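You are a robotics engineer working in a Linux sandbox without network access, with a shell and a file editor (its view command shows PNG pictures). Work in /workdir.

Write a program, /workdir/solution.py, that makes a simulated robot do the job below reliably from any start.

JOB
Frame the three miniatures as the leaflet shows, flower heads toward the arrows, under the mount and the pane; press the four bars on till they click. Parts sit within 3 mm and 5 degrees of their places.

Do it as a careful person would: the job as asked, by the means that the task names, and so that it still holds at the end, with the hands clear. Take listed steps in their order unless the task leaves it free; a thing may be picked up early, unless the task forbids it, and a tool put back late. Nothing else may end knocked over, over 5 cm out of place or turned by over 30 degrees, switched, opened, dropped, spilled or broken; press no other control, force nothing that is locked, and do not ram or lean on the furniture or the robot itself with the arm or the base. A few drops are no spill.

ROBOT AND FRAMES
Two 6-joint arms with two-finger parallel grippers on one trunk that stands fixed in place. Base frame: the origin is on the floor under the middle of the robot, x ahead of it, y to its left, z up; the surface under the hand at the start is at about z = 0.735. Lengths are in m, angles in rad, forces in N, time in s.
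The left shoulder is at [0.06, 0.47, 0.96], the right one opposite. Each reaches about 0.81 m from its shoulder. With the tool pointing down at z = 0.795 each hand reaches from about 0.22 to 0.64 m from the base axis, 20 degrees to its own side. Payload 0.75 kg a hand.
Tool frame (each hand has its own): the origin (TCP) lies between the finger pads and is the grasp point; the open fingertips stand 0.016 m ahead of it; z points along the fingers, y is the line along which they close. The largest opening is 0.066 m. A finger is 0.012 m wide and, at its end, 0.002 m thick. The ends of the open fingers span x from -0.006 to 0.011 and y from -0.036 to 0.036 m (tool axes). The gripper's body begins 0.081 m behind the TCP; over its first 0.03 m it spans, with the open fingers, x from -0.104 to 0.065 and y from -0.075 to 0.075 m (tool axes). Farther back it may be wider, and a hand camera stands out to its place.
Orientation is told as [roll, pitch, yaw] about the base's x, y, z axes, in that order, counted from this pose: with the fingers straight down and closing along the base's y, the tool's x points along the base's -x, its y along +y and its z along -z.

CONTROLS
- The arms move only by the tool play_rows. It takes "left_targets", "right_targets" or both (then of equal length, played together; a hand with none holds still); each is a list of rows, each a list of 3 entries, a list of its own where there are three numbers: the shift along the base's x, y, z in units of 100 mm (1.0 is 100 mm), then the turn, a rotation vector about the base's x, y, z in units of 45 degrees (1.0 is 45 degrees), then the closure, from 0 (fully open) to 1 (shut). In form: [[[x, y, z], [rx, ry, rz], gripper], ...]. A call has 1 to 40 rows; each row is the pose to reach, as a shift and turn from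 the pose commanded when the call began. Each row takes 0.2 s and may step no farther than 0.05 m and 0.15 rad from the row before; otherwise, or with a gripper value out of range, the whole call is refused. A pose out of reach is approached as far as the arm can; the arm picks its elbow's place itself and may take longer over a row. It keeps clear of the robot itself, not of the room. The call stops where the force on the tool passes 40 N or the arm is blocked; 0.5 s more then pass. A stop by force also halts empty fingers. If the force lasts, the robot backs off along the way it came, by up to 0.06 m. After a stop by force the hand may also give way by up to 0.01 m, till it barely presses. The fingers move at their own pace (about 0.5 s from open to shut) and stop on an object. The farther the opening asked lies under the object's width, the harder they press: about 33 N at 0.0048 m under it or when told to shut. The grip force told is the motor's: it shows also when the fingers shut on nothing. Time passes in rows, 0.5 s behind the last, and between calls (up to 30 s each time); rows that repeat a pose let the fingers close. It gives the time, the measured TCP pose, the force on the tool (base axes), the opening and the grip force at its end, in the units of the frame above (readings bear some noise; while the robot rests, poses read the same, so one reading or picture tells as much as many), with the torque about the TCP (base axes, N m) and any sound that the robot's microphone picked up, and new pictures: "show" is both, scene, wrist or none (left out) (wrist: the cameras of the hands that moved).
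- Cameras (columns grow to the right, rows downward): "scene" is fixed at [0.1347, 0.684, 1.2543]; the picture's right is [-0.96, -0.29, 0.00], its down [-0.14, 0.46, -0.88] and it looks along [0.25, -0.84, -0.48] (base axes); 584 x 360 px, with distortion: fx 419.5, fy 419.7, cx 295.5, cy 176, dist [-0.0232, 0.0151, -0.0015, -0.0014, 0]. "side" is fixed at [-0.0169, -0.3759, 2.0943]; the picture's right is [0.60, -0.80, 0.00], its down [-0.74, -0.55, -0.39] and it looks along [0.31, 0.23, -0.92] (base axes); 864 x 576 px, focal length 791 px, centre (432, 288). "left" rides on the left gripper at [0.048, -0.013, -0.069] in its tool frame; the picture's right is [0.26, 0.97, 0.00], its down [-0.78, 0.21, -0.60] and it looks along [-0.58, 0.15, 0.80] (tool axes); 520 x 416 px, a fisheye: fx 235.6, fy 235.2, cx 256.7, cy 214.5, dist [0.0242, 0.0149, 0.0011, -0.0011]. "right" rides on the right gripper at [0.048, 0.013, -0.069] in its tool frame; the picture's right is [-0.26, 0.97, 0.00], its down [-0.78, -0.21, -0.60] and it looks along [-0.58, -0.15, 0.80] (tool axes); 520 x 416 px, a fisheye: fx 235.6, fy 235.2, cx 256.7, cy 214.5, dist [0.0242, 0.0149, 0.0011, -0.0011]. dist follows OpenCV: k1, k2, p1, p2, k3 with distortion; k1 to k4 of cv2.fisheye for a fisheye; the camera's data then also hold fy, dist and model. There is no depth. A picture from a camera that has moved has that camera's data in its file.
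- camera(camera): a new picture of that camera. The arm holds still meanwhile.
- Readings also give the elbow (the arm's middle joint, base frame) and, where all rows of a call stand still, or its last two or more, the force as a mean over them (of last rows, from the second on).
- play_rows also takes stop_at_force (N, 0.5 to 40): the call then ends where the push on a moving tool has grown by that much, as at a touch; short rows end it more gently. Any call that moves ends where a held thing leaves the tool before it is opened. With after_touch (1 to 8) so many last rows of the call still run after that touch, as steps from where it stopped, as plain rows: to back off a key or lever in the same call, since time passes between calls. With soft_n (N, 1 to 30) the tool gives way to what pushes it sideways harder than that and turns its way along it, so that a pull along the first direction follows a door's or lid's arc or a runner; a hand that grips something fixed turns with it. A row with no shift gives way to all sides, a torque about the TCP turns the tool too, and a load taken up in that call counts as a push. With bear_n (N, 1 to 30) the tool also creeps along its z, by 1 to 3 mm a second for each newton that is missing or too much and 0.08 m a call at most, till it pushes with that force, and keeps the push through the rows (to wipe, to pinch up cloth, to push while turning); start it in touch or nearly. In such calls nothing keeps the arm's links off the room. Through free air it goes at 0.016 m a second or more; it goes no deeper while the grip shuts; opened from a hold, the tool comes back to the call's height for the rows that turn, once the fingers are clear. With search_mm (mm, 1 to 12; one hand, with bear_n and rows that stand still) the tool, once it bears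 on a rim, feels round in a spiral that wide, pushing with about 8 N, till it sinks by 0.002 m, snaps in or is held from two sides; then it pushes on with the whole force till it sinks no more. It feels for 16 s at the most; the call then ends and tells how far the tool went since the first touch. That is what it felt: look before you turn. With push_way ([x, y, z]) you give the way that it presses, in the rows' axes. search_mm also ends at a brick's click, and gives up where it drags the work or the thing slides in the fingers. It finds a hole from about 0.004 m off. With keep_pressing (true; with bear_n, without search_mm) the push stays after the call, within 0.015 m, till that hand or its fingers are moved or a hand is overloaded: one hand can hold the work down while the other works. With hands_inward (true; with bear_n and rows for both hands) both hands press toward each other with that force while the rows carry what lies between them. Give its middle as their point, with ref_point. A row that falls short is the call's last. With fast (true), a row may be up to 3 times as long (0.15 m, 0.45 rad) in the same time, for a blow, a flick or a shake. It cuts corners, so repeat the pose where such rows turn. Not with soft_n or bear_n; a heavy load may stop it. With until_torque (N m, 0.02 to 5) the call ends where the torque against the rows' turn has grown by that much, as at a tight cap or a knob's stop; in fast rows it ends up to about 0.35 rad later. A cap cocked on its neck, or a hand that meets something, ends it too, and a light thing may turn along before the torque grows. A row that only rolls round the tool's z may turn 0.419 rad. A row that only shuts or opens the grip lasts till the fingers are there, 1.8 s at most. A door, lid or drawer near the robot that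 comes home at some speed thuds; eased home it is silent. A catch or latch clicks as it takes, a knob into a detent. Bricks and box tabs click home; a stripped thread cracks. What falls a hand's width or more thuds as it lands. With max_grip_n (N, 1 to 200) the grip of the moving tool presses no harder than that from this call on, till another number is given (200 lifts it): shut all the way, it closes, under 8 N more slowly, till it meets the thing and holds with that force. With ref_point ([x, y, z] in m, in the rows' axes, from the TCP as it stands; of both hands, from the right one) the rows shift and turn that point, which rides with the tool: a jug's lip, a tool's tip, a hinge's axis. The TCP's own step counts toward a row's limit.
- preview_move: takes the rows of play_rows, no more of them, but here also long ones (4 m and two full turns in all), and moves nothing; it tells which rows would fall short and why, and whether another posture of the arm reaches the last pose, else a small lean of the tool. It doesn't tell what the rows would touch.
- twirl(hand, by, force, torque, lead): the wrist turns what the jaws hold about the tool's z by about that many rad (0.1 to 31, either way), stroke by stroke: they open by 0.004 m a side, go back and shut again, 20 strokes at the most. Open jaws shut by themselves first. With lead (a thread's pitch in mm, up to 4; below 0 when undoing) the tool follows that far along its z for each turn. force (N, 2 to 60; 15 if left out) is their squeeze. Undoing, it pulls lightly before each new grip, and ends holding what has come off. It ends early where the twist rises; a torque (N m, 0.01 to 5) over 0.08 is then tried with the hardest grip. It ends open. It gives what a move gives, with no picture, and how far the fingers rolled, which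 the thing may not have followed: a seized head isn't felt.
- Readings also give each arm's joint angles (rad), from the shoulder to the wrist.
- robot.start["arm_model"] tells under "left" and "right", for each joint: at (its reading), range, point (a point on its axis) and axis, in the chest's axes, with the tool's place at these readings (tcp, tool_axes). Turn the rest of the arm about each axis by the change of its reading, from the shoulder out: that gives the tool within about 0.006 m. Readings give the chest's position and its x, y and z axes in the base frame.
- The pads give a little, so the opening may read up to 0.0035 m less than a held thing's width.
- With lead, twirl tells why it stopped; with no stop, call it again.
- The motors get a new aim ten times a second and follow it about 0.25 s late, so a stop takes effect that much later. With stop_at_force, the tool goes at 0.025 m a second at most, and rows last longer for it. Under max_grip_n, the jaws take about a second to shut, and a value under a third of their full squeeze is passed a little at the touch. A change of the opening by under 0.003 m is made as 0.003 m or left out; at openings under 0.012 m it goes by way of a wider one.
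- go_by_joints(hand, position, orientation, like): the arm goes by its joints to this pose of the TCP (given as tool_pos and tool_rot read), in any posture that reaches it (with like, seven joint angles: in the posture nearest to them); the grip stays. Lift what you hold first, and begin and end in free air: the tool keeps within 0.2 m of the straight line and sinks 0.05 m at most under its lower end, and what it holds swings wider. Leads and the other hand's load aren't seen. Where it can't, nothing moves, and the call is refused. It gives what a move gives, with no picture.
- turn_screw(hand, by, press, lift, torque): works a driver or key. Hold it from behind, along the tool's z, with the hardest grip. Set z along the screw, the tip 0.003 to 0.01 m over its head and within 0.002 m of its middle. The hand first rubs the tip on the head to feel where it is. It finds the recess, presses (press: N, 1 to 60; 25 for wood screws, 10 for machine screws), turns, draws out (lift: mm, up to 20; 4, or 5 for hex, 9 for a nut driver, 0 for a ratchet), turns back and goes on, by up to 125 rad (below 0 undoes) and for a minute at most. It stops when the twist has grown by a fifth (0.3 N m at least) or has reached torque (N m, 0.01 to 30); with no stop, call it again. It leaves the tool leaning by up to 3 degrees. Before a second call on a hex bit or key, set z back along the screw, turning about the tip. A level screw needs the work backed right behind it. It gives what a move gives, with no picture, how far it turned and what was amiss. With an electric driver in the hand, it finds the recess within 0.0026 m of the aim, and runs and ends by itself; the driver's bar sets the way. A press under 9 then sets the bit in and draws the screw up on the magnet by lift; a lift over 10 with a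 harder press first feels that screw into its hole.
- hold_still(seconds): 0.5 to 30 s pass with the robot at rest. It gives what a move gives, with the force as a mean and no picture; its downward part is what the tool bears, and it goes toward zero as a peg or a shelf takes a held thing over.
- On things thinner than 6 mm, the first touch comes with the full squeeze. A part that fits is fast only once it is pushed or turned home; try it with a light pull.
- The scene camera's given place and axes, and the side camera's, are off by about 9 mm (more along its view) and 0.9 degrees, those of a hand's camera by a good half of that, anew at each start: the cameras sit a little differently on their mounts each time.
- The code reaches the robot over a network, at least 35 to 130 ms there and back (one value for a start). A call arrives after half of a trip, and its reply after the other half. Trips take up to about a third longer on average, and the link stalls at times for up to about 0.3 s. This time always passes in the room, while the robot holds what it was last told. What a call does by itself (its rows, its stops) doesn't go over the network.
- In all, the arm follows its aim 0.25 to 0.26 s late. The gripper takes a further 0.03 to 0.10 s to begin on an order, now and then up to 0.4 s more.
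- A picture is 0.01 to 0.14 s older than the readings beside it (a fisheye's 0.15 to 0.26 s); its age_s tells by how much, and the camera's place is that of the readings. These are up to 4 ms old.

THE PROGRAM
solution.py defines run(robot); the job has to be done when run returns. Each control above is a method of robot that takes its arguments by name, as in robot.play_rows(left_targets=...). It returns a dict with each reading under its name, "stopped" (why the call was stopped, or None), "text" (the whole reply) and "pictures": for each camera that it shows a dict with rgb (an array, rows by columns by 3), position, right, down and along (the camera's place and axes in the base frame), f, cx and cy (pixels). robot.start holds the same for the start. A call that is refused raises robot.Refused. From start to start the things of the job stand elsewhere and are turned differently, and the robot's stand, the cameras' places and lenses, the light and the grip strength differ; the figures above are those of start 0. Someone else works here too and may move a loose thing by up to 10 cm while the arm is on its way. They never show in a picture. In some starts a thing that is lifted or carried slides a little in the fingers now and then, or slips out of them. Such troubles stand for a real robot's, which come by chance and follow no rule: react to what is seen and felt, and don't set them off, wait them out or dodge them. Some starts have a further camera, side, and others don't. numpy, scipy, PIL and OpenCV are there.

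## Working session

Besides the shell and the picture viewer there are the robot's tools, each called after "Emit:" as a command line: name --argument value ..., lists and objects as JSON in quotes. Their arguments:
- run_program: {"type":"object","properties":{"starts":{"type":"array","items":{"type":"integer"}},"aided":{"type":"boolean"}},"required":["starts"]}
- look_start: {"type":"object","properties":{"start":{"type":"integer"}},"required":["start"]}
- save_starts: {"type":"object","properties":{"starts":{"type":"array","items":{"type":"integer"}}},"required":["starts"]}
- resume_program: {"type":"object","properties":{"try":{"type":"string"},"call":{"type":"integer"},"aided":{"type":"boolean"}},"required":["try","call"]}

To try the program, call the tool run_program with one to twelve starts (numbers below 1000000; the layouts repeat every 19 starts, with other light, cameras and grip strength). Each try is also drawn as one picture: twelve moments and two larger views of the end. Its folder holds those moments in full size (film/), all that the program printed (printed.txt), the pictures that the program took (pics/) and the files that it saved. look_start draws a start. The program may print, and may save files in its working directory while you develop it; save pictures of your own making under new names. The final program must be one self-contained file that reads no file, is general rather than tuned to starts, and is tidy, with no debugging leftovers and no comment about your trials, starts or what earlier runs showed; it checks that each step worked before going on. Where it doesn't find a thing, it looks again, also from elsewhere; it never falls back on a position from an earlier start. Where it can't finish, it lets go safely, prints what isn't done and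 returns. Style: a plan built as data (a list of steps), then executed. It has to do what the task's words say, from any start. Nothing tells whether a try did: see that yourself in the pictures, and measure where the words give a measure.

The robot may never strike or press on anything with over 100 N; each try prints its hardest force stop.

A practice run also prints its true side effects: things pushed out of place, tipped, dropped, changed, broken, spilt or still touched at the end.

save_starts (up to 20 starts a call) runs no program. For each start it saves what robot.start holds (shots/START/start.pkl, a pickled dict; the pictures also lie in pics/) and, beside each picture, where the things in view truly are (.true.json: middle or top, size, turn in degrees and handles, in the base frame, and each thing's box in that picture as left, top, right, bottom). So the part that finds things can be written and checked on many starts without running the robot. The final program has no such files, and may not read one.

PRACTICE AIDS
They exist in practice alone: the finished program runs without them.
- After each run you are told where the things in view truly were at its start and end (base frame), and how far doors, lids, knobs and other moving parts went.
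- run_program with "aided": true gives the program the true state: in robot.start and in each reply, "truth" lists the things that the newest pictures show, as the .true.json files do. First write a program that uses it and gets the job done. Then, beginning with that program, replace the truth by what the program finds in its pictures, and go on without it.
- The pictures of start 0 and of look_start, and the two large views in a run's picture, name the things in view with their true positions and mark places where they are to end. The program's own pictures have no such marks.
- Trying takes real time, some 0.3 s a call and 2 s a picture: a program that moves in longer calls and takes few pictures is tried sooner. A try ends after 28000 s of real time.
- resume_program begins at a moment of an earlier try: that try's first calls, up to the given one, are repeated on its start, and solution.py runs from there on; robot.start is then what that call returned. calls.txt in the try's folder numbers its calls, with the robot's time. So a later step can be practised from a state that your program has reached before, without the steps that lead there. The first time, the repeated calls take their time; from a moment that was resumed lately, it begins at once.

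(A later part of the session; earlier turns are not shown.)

View /workdir/w/a.png

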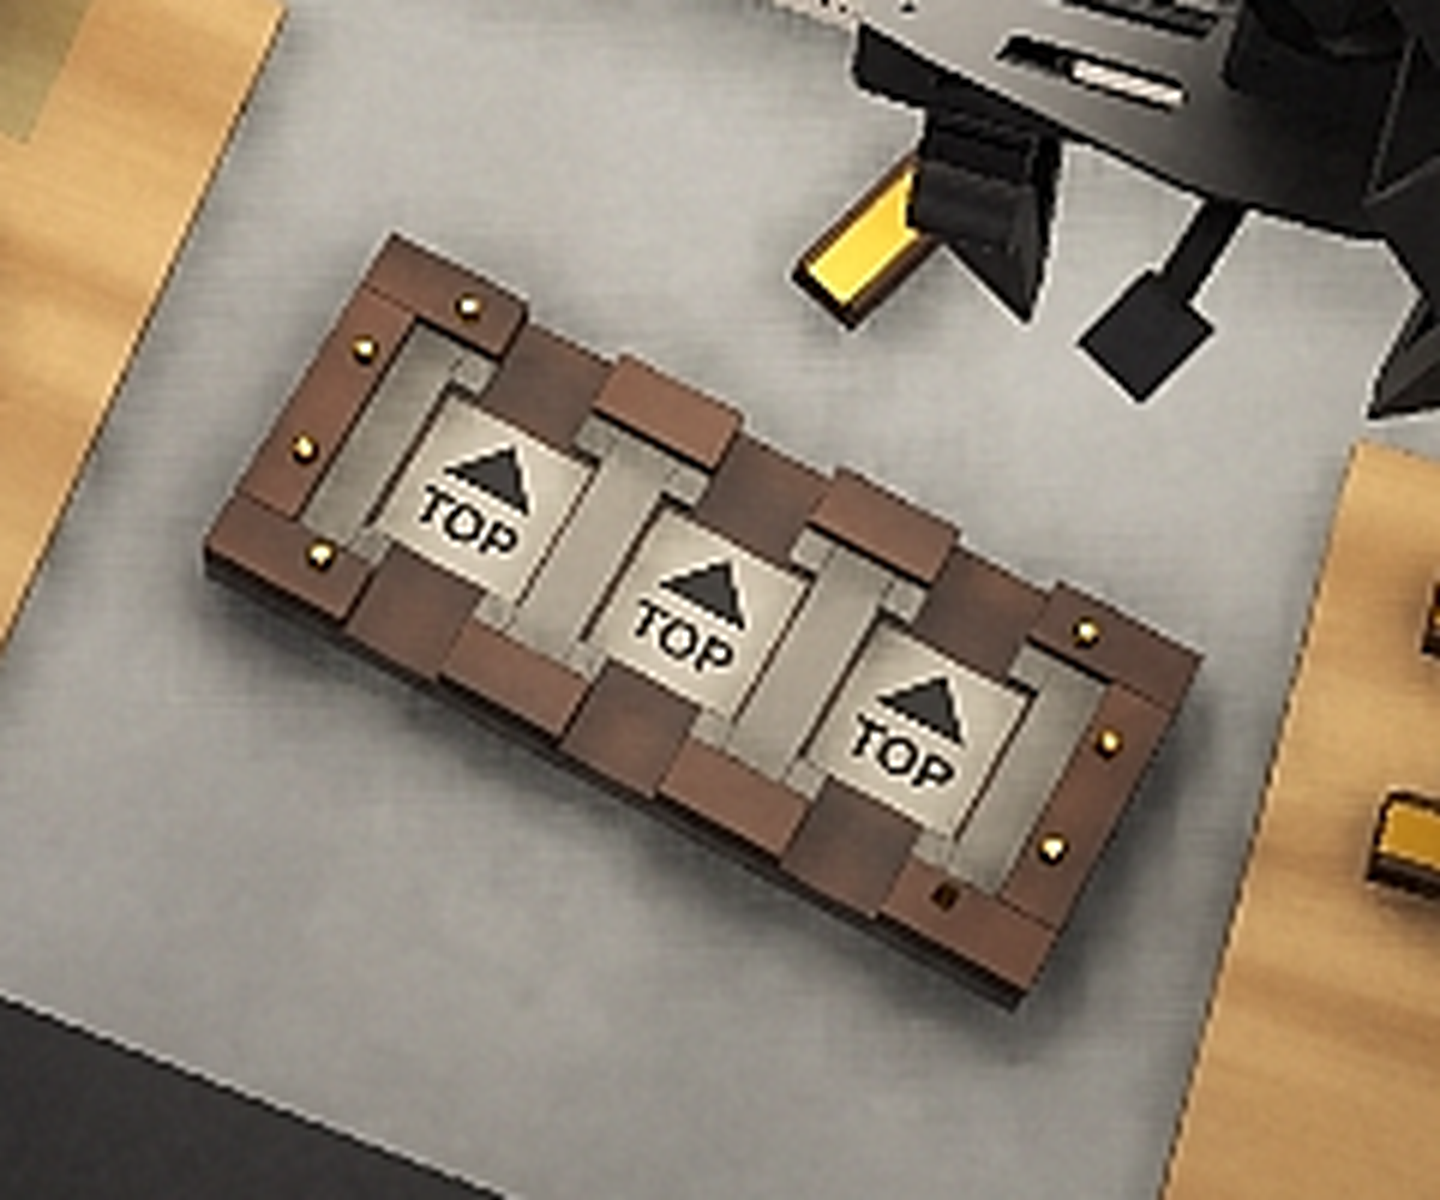

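View /workdir/w/b.png

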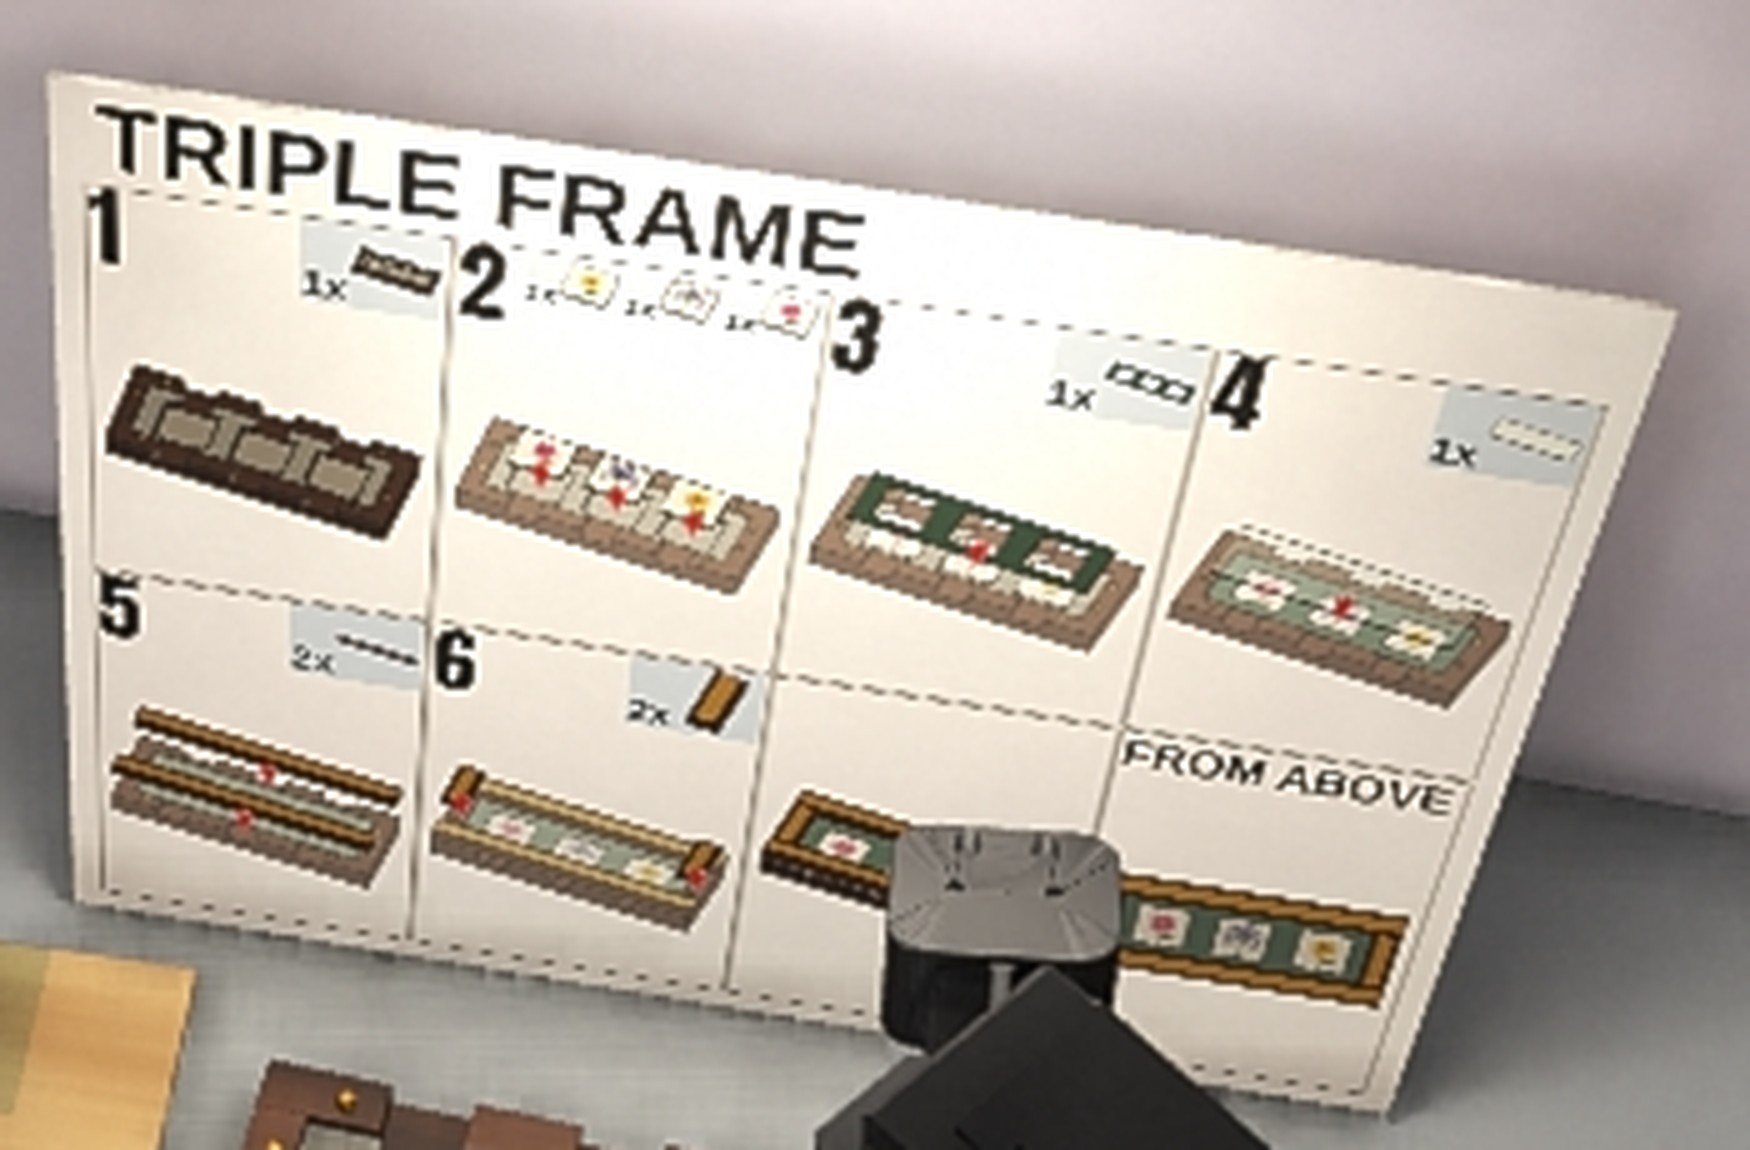

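View /workdir/w/scenes.png

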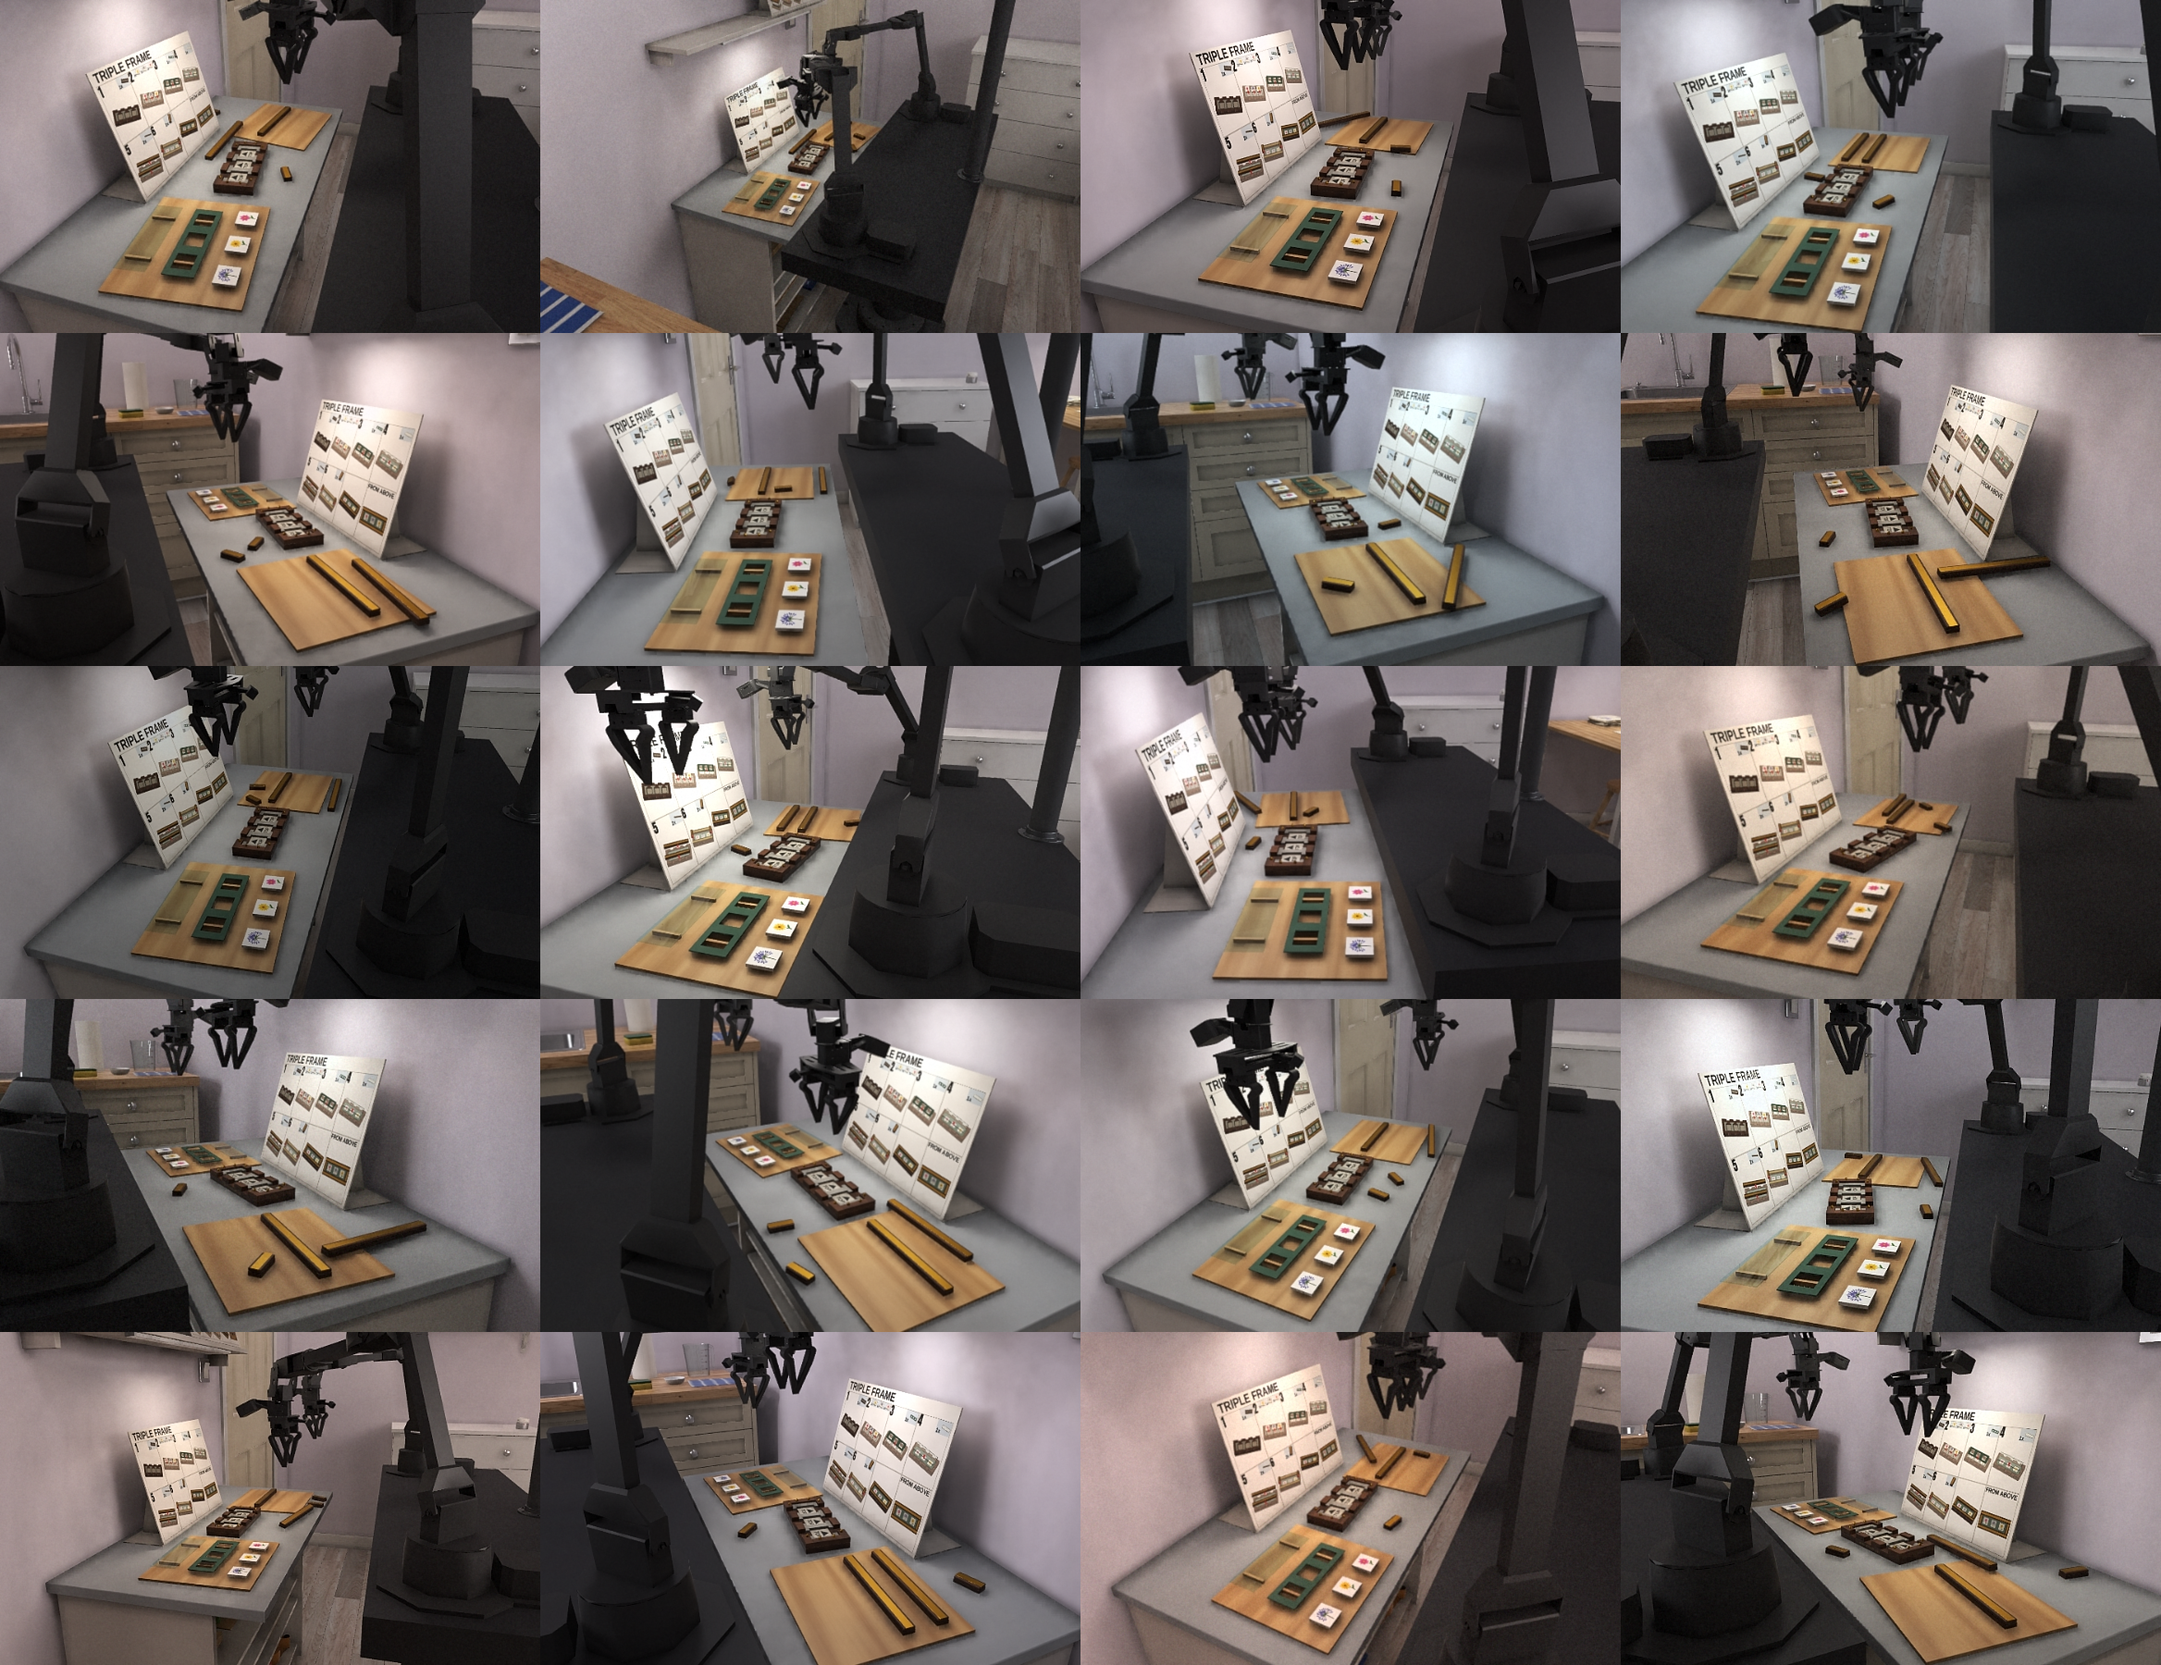

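```bash
cd /workdir
cat > w/base0.py <<'EOF'
import numpy as np, pickle, time, os
from scipy.spatial.transform import Rotation as Rot
DOWN=np.diag([-1.,1.,-1.])
def rmat(rpy): return Rot.from_euler('xyz',rpy).as_matrix()@DOWN
class R:
    def __init__(s,robot):
        s.r=robot; s.last=robot.start; s.log=[]
        s.cmd={h:[np.array(s.last[h+'_tool_pos']),rmat(s.last[h+'_tool_rot'])] for h in('left','right')}
        s.g={'left':0.,'right':0.}
        s.keep('start',robot.start)
    def keep(s,tag,r):
        s.log.append((tag,{h:(s.cmd[h][0].copy(),s.cmd[h][1].copy()) for h in s.cmd},r))
    def rows(s,h,p,Rm,g,step=0.03,hold=0):
        p0,R0=s.cmd[h]
        d=np.array(p)-p0; w=Rot.from_matrix(Rm@R0.T).as_rotvec()
        n=int(max(1,np.ceil(np.linalg.norm(d)/step),np.ceil(np.linalg.norm(w)/0.14)))
        return [[list(d*min(k,n)/n*10),list(w*min(k,n)/n/(np.pi/4)),g] for k in range(1,n+1+hold)]
    def move(s,h,p,Rm=None,g=None,step=0.03,hold=0,tag='',quiet=False,**kw):
        if Rm is None: Rm=s.cmd[h][1]
        if g is None: g=s.g[h]
        r=s.r.play_rows(**{h+'_targets':s.rows(h,p,Rm,g,step,hold)},**kw)
        s.cmd[h]=[np.array(p,float),Rm]; s.g[h]=g; s.last=r
        s.keep(tag,r)
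        if not quiet: s.show(h,tag)
        return r
    def show(s,h,tag=''):
        r=s.last;p,Rm=s.cmd[h]
        print(tag,h,'t',r['t'],'cmd',np.round(p,4),'err mm',np.round((r[h+'_tool_pos']-p)*1e3,1),'rot err',np.round(np.degrees(Rot.from_matrix(rmat(r[h+'_tool_rot'])@Rm.T).as_rotvec()),2),'F',r[h+'_contact_force'],'w',r[h+'_grip_width'],r[h+'_finger_force'],r['stopped'] or '')
    def pic(s,c,tag=''):
        r=s.r.camera(camera=c); s.keep(tag,r); return r
    def save(s): pickle.dump(s.log,open('log.pkl','wb'))
def ori(yaw,tilt=0):
    return Rot.from_euler('z',yaw,degrees=True).as_matrix()@Rot.from_euler('y',tilt,degrees=True).as_matrix()@DOWN
EOF
cat w/base0.py - > solution.py <<'EOF'
def run(robot):
    print(os.getcwd(), os.listdir('.'), os.path.exists('/workdir/w'))
    print([a for a in dir(robot) if not a.startswith('_')])
    a=R(robot)
    try:
        F=np.array([0.412,-0.073])
        r=a.move('left',[0.3,0.3,1.0],ori(-90),show='wrist',tag='l'); print(r['text']); print(r.keys())
        r=a.pic('left'); print(r['text']); print(r.keys())
        for z in (0.9,0.83):
            a.move('left',[0.40,0.207,z],ori(-90),hold=2,show='wrist',tag='lboard')
        a.move('left',[0.40,0.207,0.85],ori(0),hold=2,show='wrist',tag='lboard')
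        a.move('left',[0.3,0.35,1.0],ori(0),hold=2,show='wrist',tag='lboard')
        a.move('right',[0.40,-0.073,0.95],ori(0),hold=2,show='wrist',tag='f')
        a.move('right',[0.42,-0.073,0.85],ori(0),hold=2,show='wrist',tag='f')
        a.move('right',[0.42,-0.073,0.85],ori(90),hold=2,show='both',tag='f')
        a.move('right',[0.412,-0.073,0.81],ori(90),hold=2,show='both',tag='f')
        a.move('right',[0.412,-0.073,0.81],ori(90),g=0.35,hold=3,show='wrist',tag='f')
        a.move('right',[0.412,-0.073,0.81],ori(90),g=0.7,hold=3,show='wrist',tag='f')
        a.move('right',[0.412,-0.073,0.81],ori(90),g=1,hold=3,show='wrist',tag='f')
        p=np.array([0.412,-0.073,0.81])
        for ax in range(3):
            for d in [1]*6+[-1]*10+[1]*4:
                p[ax]+=d*0.001
                a.move('right',p.copy(),tag='step')
        a.move('right',[0.412,-0.073,0.88],ori(90),g=0)
        a.move('right',[0.412,-0.073,0.88],ori(0),g=0)
        a.move('right',[0.412,-0.073,0.88],ori(-90),hold=2,show='both')
        a.move('right',[0.412,-0.073,0.82],ori(-90,20),hold=2,show='both')
        a.move('right',[0.412,-0.073,0.9],ori(-90,0))
        a.move('right',[0.40,-0.37,0.9],ori(0),hold=2,show='wrist')
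        a.move('right',[0.42,-0.37,0.8],ori(0),hold=2,show='wrist')
        for p,o in [([0.7,0,0.8],ori(0)),([0.2,-0.3,0.76],ori(90)),([0.25,-0.3,0.76],ori(90)),([0.25,-0.3,0.76],ori(0))]:
            r=robot.preview_move(right_targets=a.rows('right',p,o,0.)); print(r)
    finally: a.save()
EOF
```

```text
(no output)
```

Emit:
run_program --starts '[5]' --aided true

```text
start 5: the program ran to its end; ended at 88 s after 84 calls; force stops 0; side effects: none; picture: runs/002_start5/film.png
truly, at the start (base frame, m): triple picture frame middle [0.412, -0.073, 0.751], turned -91.0 degrees; pink cosmos miniature middle [0.31, 0.134, 0.749], turned -94.0 degrees; purple agapanthus miniature middle [0.322, 0.293, 0.749], turned -94.0 degrees; yellow daisy miniature middle [0.316, 0.213, 0.749], turned -94.0 degrees; green window mount middle [0.401, 0.207, 0.75], turned -94.0 degrees; clear pane middle [0.491, 0.2, 0.75], turned -94.0 degrees; long frame bar middle [0.244, -0.378, 0.741], turned 89.0 degrees; long frame bar middle [0.425, -0.37, 0.747], turned -90.0 degrees; short frame bar middle [0.532, -0.37, 0.745], turned -172.0 degrees; short frame bar middle [0.364, -0.287, 0.747], turned -81.0 degrees; board for frame bars middle [0.4, -0.37, 0.738], turned -90.0 degrees; board for pictures middle [0.401, 0.207, 0.742], turned -94.0 degrees; leaflet middle [0.615, -0.081, 0.882], turned -89.0 degrees; leaflet middle [0.624, -0.315, 1.417], turned -90.0 degrees
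truly, at the end (base frame, m): triple picture frame middle [0.412, -0.073, 0.751], turned -91.0 degrees; pink cosmos miniature middle [0.31, 0.134, 0.749], turned -94.0 degrees; purple agapanthus miniature middle [0.322, 0.293, 0.749], turned -94.0 degrees; yellow daisy miniature middle [0.316, 0.213, 0.749], turned -94.0 degrees; green window mount middle [0.401, 0.207, 0.75], turned -94.0 degrees; clear pane middle [0.491, 0.2, 0.75], turned -94.0 degrees; long frame bar middle [0.244, -0.378, 0.741], turned 89.0 degrees; long frame bar middle [0.425, -0.37, 0.747], turned -90.0 degrees; short frame bar middle [0.532, -0.37, 0.745], turned -172.0 degrees; short frame bar middle [0.364, -0.287, 0.747], turned -81.0 degrees; board for frame bars middle [0.4, -0.37, 0.738], turned -90.0 degrees; board for pictures middle [0.401, 0.207, 0.742], turned -94.0 degrees; leaflet middle [0.615, -0.081, 0.882], turned -89.0 degrees
 {'name': 'board for frame bars', 'centre': [0.4, -0.37, 0.738], 'size': [0.28, 0.25, 0.006], 'yaw': -90.0, 'tilt': 0, 'foot_top_z': [0.735, 0.741]}, {'name': 'board for pictures', 'centre': [0.401, 0.207, 0.742], 'size': [0.28, 0.25, 0.014], 'yaw': -94.0, 'tilt': 0, 'foot_top_z': [0.735, 0.749]}, {'name': 'leaflet', 'centre': [0.615, -0.081, 0.882], 'size': [0.42, 0.121, 0.295], 'yaw': -89.0, 'tilt': 0, 'foot_top_z': [0.735, 1.03]}], 'pictures': {}}
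{'stopped': None, 'text': 'every row is in reach', 'every row is in reach': '', 'truth': [{'name': 'triple picture frame', 'centre': [0.412, -0.073, 0.751], 'size': [0.225, 0.095, 0.031], 'yaw': -91.0, 'tilt': 0, 'foot_top_z': [0.735, 0.766]}, {'name': 'pink cosmos miniature', 'centre': [0.31, 0.134, 0.749], 'size': [0.042, 0.042, 0.006], 'yaw': -94.0, 'tilt': 0, 'foot_top_z': [0.746, 0.752]}, {'name': 'purple agapanthus miniature', 'centre': [0.322, 0.293, 0.749], 'size': [0.042, 0.042, 0.006], 'yaw': -94.0, 'tilt': 0, 'foot_top_z': [0.746, 0.752]}, {'name': 'yellow daisy miniature', 'centre': [0.316, 0.213, 0.749], 'size': [0.042, 0.042, 0.006], 'yaw': -94.0, 'tilt': 0, 'foot_top_z': [0.746, 0.752]}, {'name': 'green window mount', 'centre': [0.401, 0.207, 0.75], 'size': [0.19, 0.06, 0.002], 'yaw': -94.0, 'tilt': 0, 'foot_top_z': [0.749, 0.751]}, {'name': 'clear pane', 'centre': [0.491, 0.2, 0.75], 'size': [0.19, 0.06, 0.002], 'yaw': -94.0, 'tilt': 0, 'foot_top_z': [0.749, 0.751]}, {'name': 'long frame bar', 'centre': [0.244, -0.378, 0.741], 'size': [0.225, 0.021, 0.013], 'yaw': 89.0, 'tilt': 0, 'foot_top_z': [0.735, 0.748]}, {'name': 'long frame bar', 'centre': [0.425, -0.37, 0.747], 'size': [0.225, 0.021, 0.013], 'yaw': -90.0, 'tilt': 0, 'foot_top_z': [0.741, 0.754]}, {'name': 'short frame bar', 'centre': [0.532, -0.37, 0.745], 'size': [0.021, 0.052, 0.013], 'yaw': -172.0, 'tilt': 18, 'foot_top_z': [0.735, 0.756]}, {'name': 'short frame bar', 'centre': [0.364, -0.287, 0.747], 'size': [0.021, 0.052, 0.013], 'yaw': -81.0, 'tilt': 0, 'foot_top_z': [0.741, 0.754]}, {'name': 'board for frame bars', 'centre': [0.4, -0.37, 0.738], 'size': [0.28, 0.25, 0.006], 'yaw': -90.0, 'tilt': 0, 'foot_top_z': [0.735, 0.741]}, {'name': 'board for pictures', 'centre': [0.401, 0.207, 0.742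], 'size': [0.28, 0.25, 0.014], 'yaw': -94.0, 'tilt': 0, 'foot_top_z': [0.735, 0.749]}, {'name': 'leaflet', 'centre': [0.615, -0.081, 0.882], 'size': [0.42, 0.121, 0.295], 'yaw': -89.0, 'tilt': 0, 'foot_top_z': [0.735, 1.03]}], 'pictures': {}}
```

```bash
cd /workdir/runs/002_start5; ls . pics film | head -80; cut -c1-330 printed.txt | head -150
```

```text
.:
calls.txt
film
film.png
log.pkl
pics
printed.txt
solution.py

film:
00_0s.png
01_13s.png
02_21s.png
03_27s.png
04_38s.png
05_43s.png
06_54s.png
07_59s.png
08_70s.png
09_80s.png
10_82s.png
11_88s.png

pics:
000_left.json
000_left.png
000_right.json
000_right.png
000_scene.json
000_scene.png
000_side.json
000_side.png
001_left.json
001_left.png
002_left.json
002_left.png
003_left.json
003_left.png
005_left.json
005_left.png
006_left.json
006_left.png
007_left.json
007_left.png
009_right.json
009_right.png
010_right.json
010_right.png
011_right.json
011_right.png
011_scene.json
011_scene.png
012_right.json
012_right.png
012_scene.json
012_scene.png
013_right.json
013_right.png
014_right.json
014_right.png
015_right.json
015_right.png
088_right.json
088_right.png
088_scene.json
088_scene.png
089_right.json
089_right.png
089_scene.json
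089_scene.png
091_right.json
091_right.png
092_right.json
092_right.png
/workdir/runs/002_start5 ['.link', 'solution.py', 'printed.txt', 'pics'] True
['Refused', 'start']
l left t 3.1 cmd [0.3 0.3 1. ] err mm [-0.3 -3.1  2.6] rot err [0.4  2.24 0.23] F [8.8, -6.3, 3.5] w 0.066 0.0 
t: 3.1
left_tool_pos: [0.2997, 0.2969, 1.0026]
left_tool_rot: [-0.039, 0.007, -1.567]
left_contact_force: [8.8, -6.3, 3.5]
left_wrist_torque: [0.15, 0.13, 0.0]
left_grip_width: 0.066
left_finger_force: 0.0
left_joint angles: [0.614, -0.164, 0.0, 1.95, 0.017, 1.393, -0.958]
left_elbow: [0.0681, 0.464, 1.2661]
right_tool_pos: [0.3702, -0.2834, 1.0683]
right_tool_rot: [-0.005, 0.01, 0.002]
right_contact_force: [0.8, 0.5, 1.7]
right_wrist_torque: [-0.01, 0.11, 0.02]
right_grip_width: 0.066
right_finger_force: 0.0
right_joint angles: [0.541, 0.017, 0.0, 1.522, 0.002, 1.614, 0.538]
right_elbow: [0.1162, -0.4371, 1.2589]
left joints allow a turn about the tool's z of: [2.094, -4.014]
chest position: [0.0001, 0.0001, 0.9599]
chest axes: [[1.0, 0.0, 0.0], [0.0, 1.0, 0.0], [0.0, 0.0, 1.0]]
dict_keys(['stopped', 'text', 't', 'left_tool_pos', 'left_tool_rot', 'left_contact_force', 'left_wrist_torque', 'left_grip_width', 'left_finger_force', 'left_joint angles', 'left_elbow', 'right_tool_pos', 'right_tool_rot', 'right_contact_force', 'right_wrist_torque', 'right_grip_width', 'right_finger_force', 'right_joint angles'
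taken
dict_keys(['stopped', 'text', 'taken', 'truth', 'pictures'])
lboard left t 5.3 cmd [0.4   0.207 0.9  ] err mm [-5.3  5.7  4.6] rot err [ 0.35  2.18 -0.06] F [-10.0, 9.3, -0.3] w 0.066 0.0 
lboard left t 6.9 cmd [0.4   0.207 0.83 ] err mm [-0.7  1.5  9.9] rot err [-0.29  1.49  0.1 ] F [3.2, -1.9, 5.2] w 0.066 0.1 
lboard left t 10.2 cmd [0.4   0.207 0.85 ] err mm [-4.   3.8 -5.9] rot err [ 0.23  0.86 -0.12] F [10.0, -7.4, -3.6] w 0.066 0.1 
lboard left t 12.8 cmd [0.3  0.35 1.  ] err mm [ 0.9 -0.1  6. ] rot err [-0.46  0.12 -0.17] F [8.5, -5.8, 2.5] w 0.066 0.1 
f right t 15.6 cmd [ 0.4   -0.073  0.95 ] err mm [-1.1 -5.7  0.3] rot err [-0.4  -0.11 -0.  ] F [-12.1, -15.0, -4.3] w 0.066 0.0 
f right t 17.3 cmd [ 0.42  -0.073  0.85 ] err mm [-0.7 -1.1  7.1] rot err [ 0.29 -0.57 -0.11] F [3.1, 3.9, 4.9] w 0.066 0.0 
f right t 20.7 cmd [ 0.42  -0.073  0.85 ] err mm [-3.1 -2.8 -1.5] rot err [ 0.12  1.2  -0.22] F [-12.6, -12.2, -0.6] w 0.066 0.2 
f right t 22.1 cmd [ 0.412 -0.073  0.81 ] err mm [ 0.  -0.9  3.5] rot err [0.57 0.8  0.02] F [3.9, 4.0, 4.2] w 0.066 0.1 
f right t 23.7 cmd [ 0.412 -0.073  0.81 ] err mm [-1.6 -0.7  0.8] rot err [0.57 0.8  0.02] F [4.2, 4.2, 3.8] w 0.043 0.0 
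f right t 25.2 cmd [ 0.412 -0.073  0.81 ] err mm [-2.4 -1.7 -0.2] rot err [0.11 0.92 0.13] F [-7.5, -9.8, 1.8] w 0.02 0.0 
f right t 26.6 cmd [ 0.412 -0.073  0.81 ] err mm [-2.7 -1.4 -0.3] rot err [0.11 0.92 0.13] F [-3.9, -5.5, 1.6] w 0.0 21.2 
step right t 27.5 cmd [ 0.413 -0.073  0.81 ] err mm [-4.2 -2.  -0.4] rot err [-0.    1.03  0.13] F [-8.9, -10.5, 1.2] w 0.0 21.8 
step right t 28.2 cmd [ 0.414 -0.073  0.81 ] err mm [-4.7 -2.4 -0.5] rot err [-0.    1.09  0.13] F [-11.6, -12.0, 1.4] w 0.0 21.9 
step right t 29.1 cmd [ 0.415 -0.073  0.81 ] err mm [-4.4 -3.1 -0.5] rot err [0.11 1.09 0.13] F [-12.6, -12.9, 1.4] w 0.0 22.4 
step right t 29.8 cmd [ 0.416 -0.073  0.81 ] err mm [-4.6 -3.8 -0.4] rot err [0.11 1.09 0.13] F [-12.6, -12.8, 1.1] w 0.0 21.9 
step right t 30.6 cmd [ 0.417 -0.073  0.81 ] err mm [-4.3 -3.4 -0.9] rot err [0.11 1.03 0.07] F [-13.3, -13.6, 1.1] w 0.0 22.1 
step right t 31.4 cmd [ 0.418 -0.073  0.81 ] err mm [-5.1 -3.3 -0.8] rot err [0.11 1.03 0.07] F [-12.1, -13.1, 1.2] w 0.0 21.3 
step right t 32.1 cmd [ 0.417 -0.073  0.81 ] err mm [-3.9 -3.2 -0.8] rot err [0.11 1.03 0.07] F [-12.2, -11.8, 2.1] w 0.0 21.6 
step right t 32.9 cmd [ 0.416 -0.073  0.81 ] err mm [-2.9 -3.2 -0.8] rot err [0.11 1.03 0.07] F [-1.0, -0.2, 2.7] w 0.0 21.9 
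step right t 33.6 cmd [ 0.415 -0.073  0.81 ] err mm [-1.9 -3.2 -0.9] rot err [0.17 1.03 0.07] F [4.0, 3.6, 2.3] w 0.0 22.0 
step right t 34.4 cmd [ 0.414 -0.073  0.81 ] err mm [-1.5 -3.5 -1.6] rot err [0.11 1.09 0.13] F [6.8, 5.7, 2.1] w 0.0 21.7 
step right t 35.1 cmd [ 0.413 -0.073  0.81 ] err mm [-0.7 -3.6 -1.8] rot err [0.11 1.09 0.13] F [5.2, 5.5, 2.5] w 0.0 21.5 
step right t 35.9 cmd [ 0.412 -0.073  0.81 ] err mm [-0.5 -3.1 -2. ] rot err [-0.    1.09  0.18] F [5.8, 5.1, 2.4] w 0.0 22.0 
step right t 36.6 cmd [ 0.411 -0.073  0.81 ] err mm [-1.7 -4.  -4.7] rot err [-0.12  1.32  0.3 ] F [7.5, 8.5, 0.2] w 0.0 22.1 
step right t 37.4 cmd [ 0.41  -0.073  0.81 ] err mm [-0.9 -4.  -4.9] rot err [-0.18  1.32  0.3 ] F [7.3, 8.3, 0.5] w 0.0 21.8 
step right t 38.1 cmd [ 0.409 -0.073  0.81 ] err mm [-1.1 -4.1 -6.4] rot err [-0.18  1.32  0.3 ] F [7.6, 9.3, 0.2] w 0.0 21.8 
step right t 38.9 cmd [ 0.408 -0.073  0.81 ] err mm [-0.5 -4.1 -6.9] rot err [-0.17  1.32  0.18] F [9.2, 8.4, -0.6] w 0.0 21.9 
step right t 39.7 cmd [ 0.409 -0.073  0.81 ] err mm [-2.2 -3.9 -7.3] rot err [-0.17  1.43  0.18] F [1.8, 3.3, 0.4] w 0.0 21.3 
step right t 40.4 cmd [ 0.41  -0.073  0.81 ] err mm [-3.2 -3.9 -7.3] rot err [-0.17  1.43  0.18] F [1.6, 1.3, -0.6] w 0.0 21.6 
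step right t 41.2 cmd [ 0.411 -0.073  0.81 ] err mm [-4.1 -3.9 -7.3] rot err [-0.17  1.43  0.18] F [-2.9, -2.7, -1.1] w 0.0 21.9 
step right t 41.9 cmd [ 0.412 -0.073  0.81 ] err mm [-4.9 -4.1 -7.2] rot err [-0.17  1.43  0.18] F [-7.2, -7.5, -0.1] w 0.0 22.0 
step right t 42.7 cmd [ 0.412 -0.072  0.81 ] err mm [-4.7 -5.2 -7. ] rot err [-0.17  1.43  0.18] F [-7.4, -8.6, -1.8] w 0.0 22.2 
step right t 43.4 cmd [ 0.412 -0.071  0.81 ] err mm [-4.5 -6.  -6.3] rot err [-0.17  1.43  0.18] F [-9.6, -11.8, -0.9] w 0.0 21.9 
step right t 44.2 cmd [ 0.412 -0.07   0.81 ] err mm [-3.7 -6.2 -5.1] rot err [-0.12  1.32  0.18] F [-10.9, -12.9, 0.6] w 0.0 21.7 
step right t 44.9 cmd [ 0.412 -0.069  0.81 ] err mm [-2.8 -5.9 -2.9] rot err [-0.    1.2   0.18] F [-10.5, -13.4, -0.3] w 0.0 22.2 
step right t 45.7 cmd [ 0.412 -0.068  0.81 ] err mm [-2.7 -5.4 -1.7] rot err [0.11 1.09 0.18] F [-12.2, -13.7, 0.7] w 0.0 21.6 
step right t 46.5 cmd [ 0.412 -0.067  0.81 ] err mm [-3.  -5.3 -0.9] rot err [0.11 1.09 0.18] F [-12.2, -13.9, 1.5] w 0.0 22.1 
step right t 47.2 cmd [ 0.412 -0.068  0.81 ] err mm [-3.  -4.1 -0.9] rot err [0.11 1.09 0.18] F [-5.2, -5.5, 1.9] w 0.0 22.1 
step right t 48.0 cmd [ 0.412 -0.069  0.81 ] err mm [-3.  -3.1 -1. ] rot err [0.11 1.09 0.18] F [-0.9, -0.4, 2.4] w 0.0 21.7 
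step right t 48.7 cmd [ 0.412 -0.07   0.81 ] err mm [-3.1 -2.2 -1.1] rot err [0.11 1.09 0.18] F [4.1, 5.9, 2.6] w 0.0 21.7 
step right t 49.5 cmd [ 0.412 -0.071  0.81 ] err mm [-3.2 -1.3 -1.3] rot err [0.11 1.09 0.18] F [0.3, 0.6, 1.9] w 0.0 21.9 
step right t 50.2 cmd [ 0.412 -0.072  0.81 ] err mm [-2.9 -2.  -2.9] rot err [0.11 1.09 0.13] F [5.3, 7.5, 2.1] w 0.0 21.6 
step right t 51.0 cmd [ 0.412 -0.073  0.81 ] err mm [-3.9 -2.3 -4.7] rot err [-0.12  1.32  0.12] F [6.8, 8.9, 0.3] w 0.0 22.1 
step right t 51.7 cmd [ 0.412 -0.074  0.81 ] err mm [-4.  -1.5 -5.2] rot err [-0.12  1.32  0.12] F [7.8, 8.5, 0.6] w 0.0 21.9 
step right t 52.5 cmd [ 0.412 -0.075  0.81 ] err mm [-4.2 -1.9 -7.1] rot err [-0.23  1.37  0.12] F [7.9, 9.3, 0.3] w 0.0 22.1 
step right t 53.3 cmd [ 0.412 -0.076  0.81 ] err mm [-3.9 -2.4 -8.3] rot err [-0.29  1.49  0.12] F [7.0, 9.8, 0.1] w 0.0 21.4 
step right t 54.0 cmd [ 0.412 -0.077  0.81 ] err mm [-3.8 -2.8 -9. ] rot err [-0.4   1.49  0.12] F [9.7, 9.5, -0.3] w 0.0 21.3 
step right t 54.8 cmd [ 0.412 -0.076  0.81 ] err mm [-3.9 -3.9 -9. ] rot err [-0.4   1.6   0.12] F [2.6, 4.8, -1.4] w 0.0 22.1 
step right t 55.7 cmd [ 0.412 -0.075  0.81 ] err mm [-3.8 -4.9 -9. ] rot err [-0.4   1.6   0.12] F [-1.3, -1.8, -1.0] w 0.0 22.2 
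step right t 56.4 cmd [ 0.412 -0.074  0.81 ] err mm [-3.8 -5.9 -8.6] rot err [-0.4   1.6   0.12] F [-7.6, -10.5, -1.0] w 0.0 22.4 
step right t 57.2 cmd [ 0.412 -0.073  0.81 ] err mm [-3.7 -4.7 -7. ] rot err [-0.23  1.43  0.18] F [-9.6, -11.1, 0.1] w 0.0 21.8 
step right t 58.0 cmd [ 0.412 -0.073  0.811] err mm [-4.1 -5.  -7.8] rot err [-0.29  1.49  0.24] F [-9.6, -10.7, -1.7] w 0.0 21.6 
step right t 58.7 cmd [ 0.412 -0.073  0.812] err mm [-4.1 -5.  -8.6] rot err [-0.29  1.49  0.24] F [-9.1, -9.8, -0.7] w 0.0 21.8 
step right t 59.5 cmd [ 0.412 -0.073  0.813] err mm [-4.  -5.1 -9.2] rot err [-0.4   1.6   0.18] F [-7.1, -9.0, -1.4] w 0.0 22.0 
step right t 60.2 cmd [ 0.412 -0.073  0.814] err mm [-4.3 -5.3 -9.9] rot err [-0.52  1.72  0.18] F [-7.6, -8.8, -1.8] w 0.0 22.1 
step right t 61.0 cmd [ 0.412 -0.073  0.815] err mm [ -4.5  -5.1 -10.3] rot err [-0.52  1.72  0.18] F [-5.1, -5.8, -2.2] w 0.0 22.1 
step right t 61.7 cmd [ 0.412 -0.073  0.816] err mm [ -4.6  -5.2 -11.1] rot err [-0.63  1.83  0.17] F [-7.8, -8.3, -3.0] w 0.0 21.7 
step right t 62.5 cmd [ 0.412 -0.073  0.815] err mm [-4.4 -5.1 -9.8] rot err [-0.58  1.72  0.17] F [-6.5, -7.6, -2.3] w 0.0 22.5 
step right t 63.2 cmd [ 0.412 -0.073  0.814] err mm [-4.2 -4.9 -8.4] rot err [-0.52  1.72  0.18] F [-6.2, -6.9, -1.3] w 0.0 21.9 
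step right t 64.0 cmd [ 0.412 -0.073  0.813] err mm [-4.  -4.7 -7.3] rot err [-0.52  1.72  0.18] F [-1.2, -0.3, 0.2] w 0.0 21.2 
step right t 64.8 cmd [ 0.412 -0.073  0.812] err mm [-3.4 -4.2 -6.5] rot err [-0.4   1.49  0.18] F [3.0, 2.8, -0.8] w 0.0 22.2 
step right t 65.5 cmd [ 0.412 -0.073  0.811] err mm [-3.2 -3.9 -5.5] rot err [-0.29  1.55  0.18] F [3.0, 2.6, 1.3] w 0.0 22.2 
step right t 66.3 cmd [ 0.412 -0.073  0.81 ] err mm [-3.  -3.6 -4.5] rot err [-0.06  1.38  0.18] F [2.8, 4.6, 1.6] w 0.0 21.3 
step right t 67.0 cmd [ 0.412 -0.073  0.809] err mm [-2.9 -3.5 -3.6] rot err [-0.06  1.32  0.18] F [-5.6, -6.8, 1.9] w 0.0 21.8 
step right t 67.8 cmd [ 0.412 -0.073  0.808] err mm [-2.7 -3.2 -2.6] rot err [-0.    1.32  0.18] F [-0.3, -0.5, 2.4] w 0.0 22.0 
step right t 68.6 cmd [ 0.412 -0.073  0.807] err mm [-2.3 -2.8 -1.8] rot err [-0.    1.2   0.18] F [-2.9, -3.0, 0.8] w 0.0 21.7 
step right t 69.3 cmd [ 0.412 -0.073  0.806] err mm [-2.1 -2.6 -0.9] rot err [0.11 1.2  0.18] F [-4.1, -4.8, 2.0] w 0.0 21.7 
step right t 70.1 cmd [ 0.412 -0.073  0.807] err mm [-2.1 -2.5 -1.9] rot err [0.11 1.2  0.18] F [-2.3, -1.0, 3.2] w 0.0 21.7 
step right t 71.0 cmd [ 0.412 -0.073  0.808] err mm [-2.1 -2.6 -3. ] rot err [0.11 1.2  0.18] F [-2.3, -2.1, 1.0] w 0.0 22.2 
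step right t 71.8 cmd [ 0.412 -0.073  0.809] err mm [-2.  -2.6 -4. ] rot err [0.11 1.2  0.18] F [-3.5, -2.1, -0.8] w 0.0 21.8 
step right t 72.5 cmd [ 0.412 -0.073  0.81 ] err mm [-2.  -2.6 -5.1] rot err [0.11 1.2  0.18] F [1.5, 1.5, 0.6] w 0.0 21.5 
 right t 73.7 cmd [ 0.412 -0.073  0.88 ] err mm [ -4.7  -5.8 -23.8] rot err [-1.49  2.69  0.15] F [-1.0, -2.1, -6.6] w 0.0657 0.1 
 right t 76.7 cmd [ 0.412 -0.073  0.88 ] err mm [ -2.3  -3.  -19.4] rot err [-1.38  1.03  0.18] F [11.9, 13.0, -3.1] w 0.0657 0.0 
 right t 80.0 cmd [ 0.412 -0.073  0.88 ] err mm [ -3.   -4.8 -12.8] rot err [-2.58  0.97  0.37] F [-5.0, -5.9, -4.6] w 0.0657 0.0 
 right t 81.6 cmd [ 0.412 -0.073  0.82 ] err mm [ -5.2  -3.9 -17.2] rot err [-2.8   1.42 -0.05] F [12.0, 11.2, -4.6] w 0.0657 0.1 
 right t 82.8 cmd [ 0.412 -0.073  0.9  ] err mm [-2.  -3.2  0.4] rot err [-1.2   0.29 -0.01] F [-11.8, -14.1, -2.4] w 0.0657 0.2 
 right t 86.1 cmd [ 0.4  -0.37  0.9 ] err mm [-2.5 -1.3 -4.5] rot err [-0.11  1.2  -0.11] F [12.7, 4.2, -1.6] w 0.0657 0.0 
 right t 87.9 cmd [ 0.42 -0.37  0.8 ] err mm [-2.  -2.1  6.6] rot err [ 0.4  -0.52  0.  ] F [3.0, 1.9, 5.1] w 0.0657 0.0 
{'stopped': None, 'text': 'right hand would fall short: row 10, 11, 12, 13, 14, 15, 16 (row 10: joint 2 at its end (1 is at the shoulder); short by 0.025 m and 0.0 rad; no clear posture reaches the last pose from here)', 'right hand would fall short': 'row 10, 11, 12, 13, 14, 15, 16 (row 10: joint 2 at its end (1 is at the shoul
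{'stopped': None, 'text': "right hand would fall short: row 10, 11, 12 (row 10: the arm would meet the robot's body; short by 0.006 m and 0.035 rad; no clear posture reaches the last pose from here)", 'right hand would fall short': "row 10, 11, 12 (row 10: the arm would meet the robot's body; short by 0.006 m and 0.035 rad; no c
{'stopped': None, 'text': 'every row is in reach', 'every row is in reach': '', 'truth': [{'name': 'triple picture frame', 'centre': [0.412, -0.073, 0.751], 'size': [0.225, 0.095, 0.031], 'yaw': -91.0, 'tilt': 0, 'foot_top_z': [0.735, 0.766]}, {'name': 'pink cosmos miniature', 'centre': [0.31, 0.134, 0.749], 'size': [0.042, 0.04
{'stopped': None, 'text': 'every row is in reach', 'every row is in reach': '', 'truth': [{'name': 'triple picture frame', 'centre': [0.412, -0.073, 0.751], 'size': [0.225, 0.095, 0.031], 'yaw': -91.0, 'tilt': 0, 'foot_top_z': [0.735, 0.766]}, {'name': 'pink cosmos miniature', 'centre': [0.31, 0.134, 0.749], 'size': [0.042, 0.04
```

```bash
cd /workdir; cat > w/mont.py <<'EOF'
import sys
from PIL import Image, ImageDraw
def mont(files,out,cols=3,scale=1.0,crop=None):
    ims=[Image.open(f).convert('RGB') for f in files]
    if crop: ims=[i.crop(crop) for i in ims]
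    ims=[i.resize((int(i.width*scale),int(i.height*scale)),Image.LANCZOS) for i in ims]
    w=max(i.width for i in ims);h=max(i.height for i in ims)
    m=Image.new('RGB',(w*min(cols,len(ims)),h*((len(ims)+cols-1)//cols)))
    for k,i in enumerate(ims):
        ImageDraw.Draw(i).text((2,2),files[k].split('/')[-1],fill=(0,255,0)); m.paste(i,((k%cols)*w,(k//cols)*h))
    m.save(out)
if __name__=='__main__':
    a=sys.argv[1:]; crop=None
    if a[3].startswith('crop='): crop=tuple(map(int,a[3][5:].split(','))); a.pop(3)
    mont(a[3:],a[0],int(a[1]),float(a[2]),crop)
EOF
P=runs/002_start5/pics; python3 w/mont.py w/a.png 3 1.25 $P/001_left.png $P/003_left.png $P/005_left.png $P/006_left.png $P/009_right.png $P/010_right.png $P/011_right.png $P/012_right.png $P/015_right.png;  python3 w/mont.py w/b.png 3 1.1 $P/011_scene.png $P/088_scene.png $P/089_scene.png $P/089_right.png $P/091_right.png $P/092_right.png
```

```text
(no output)
```

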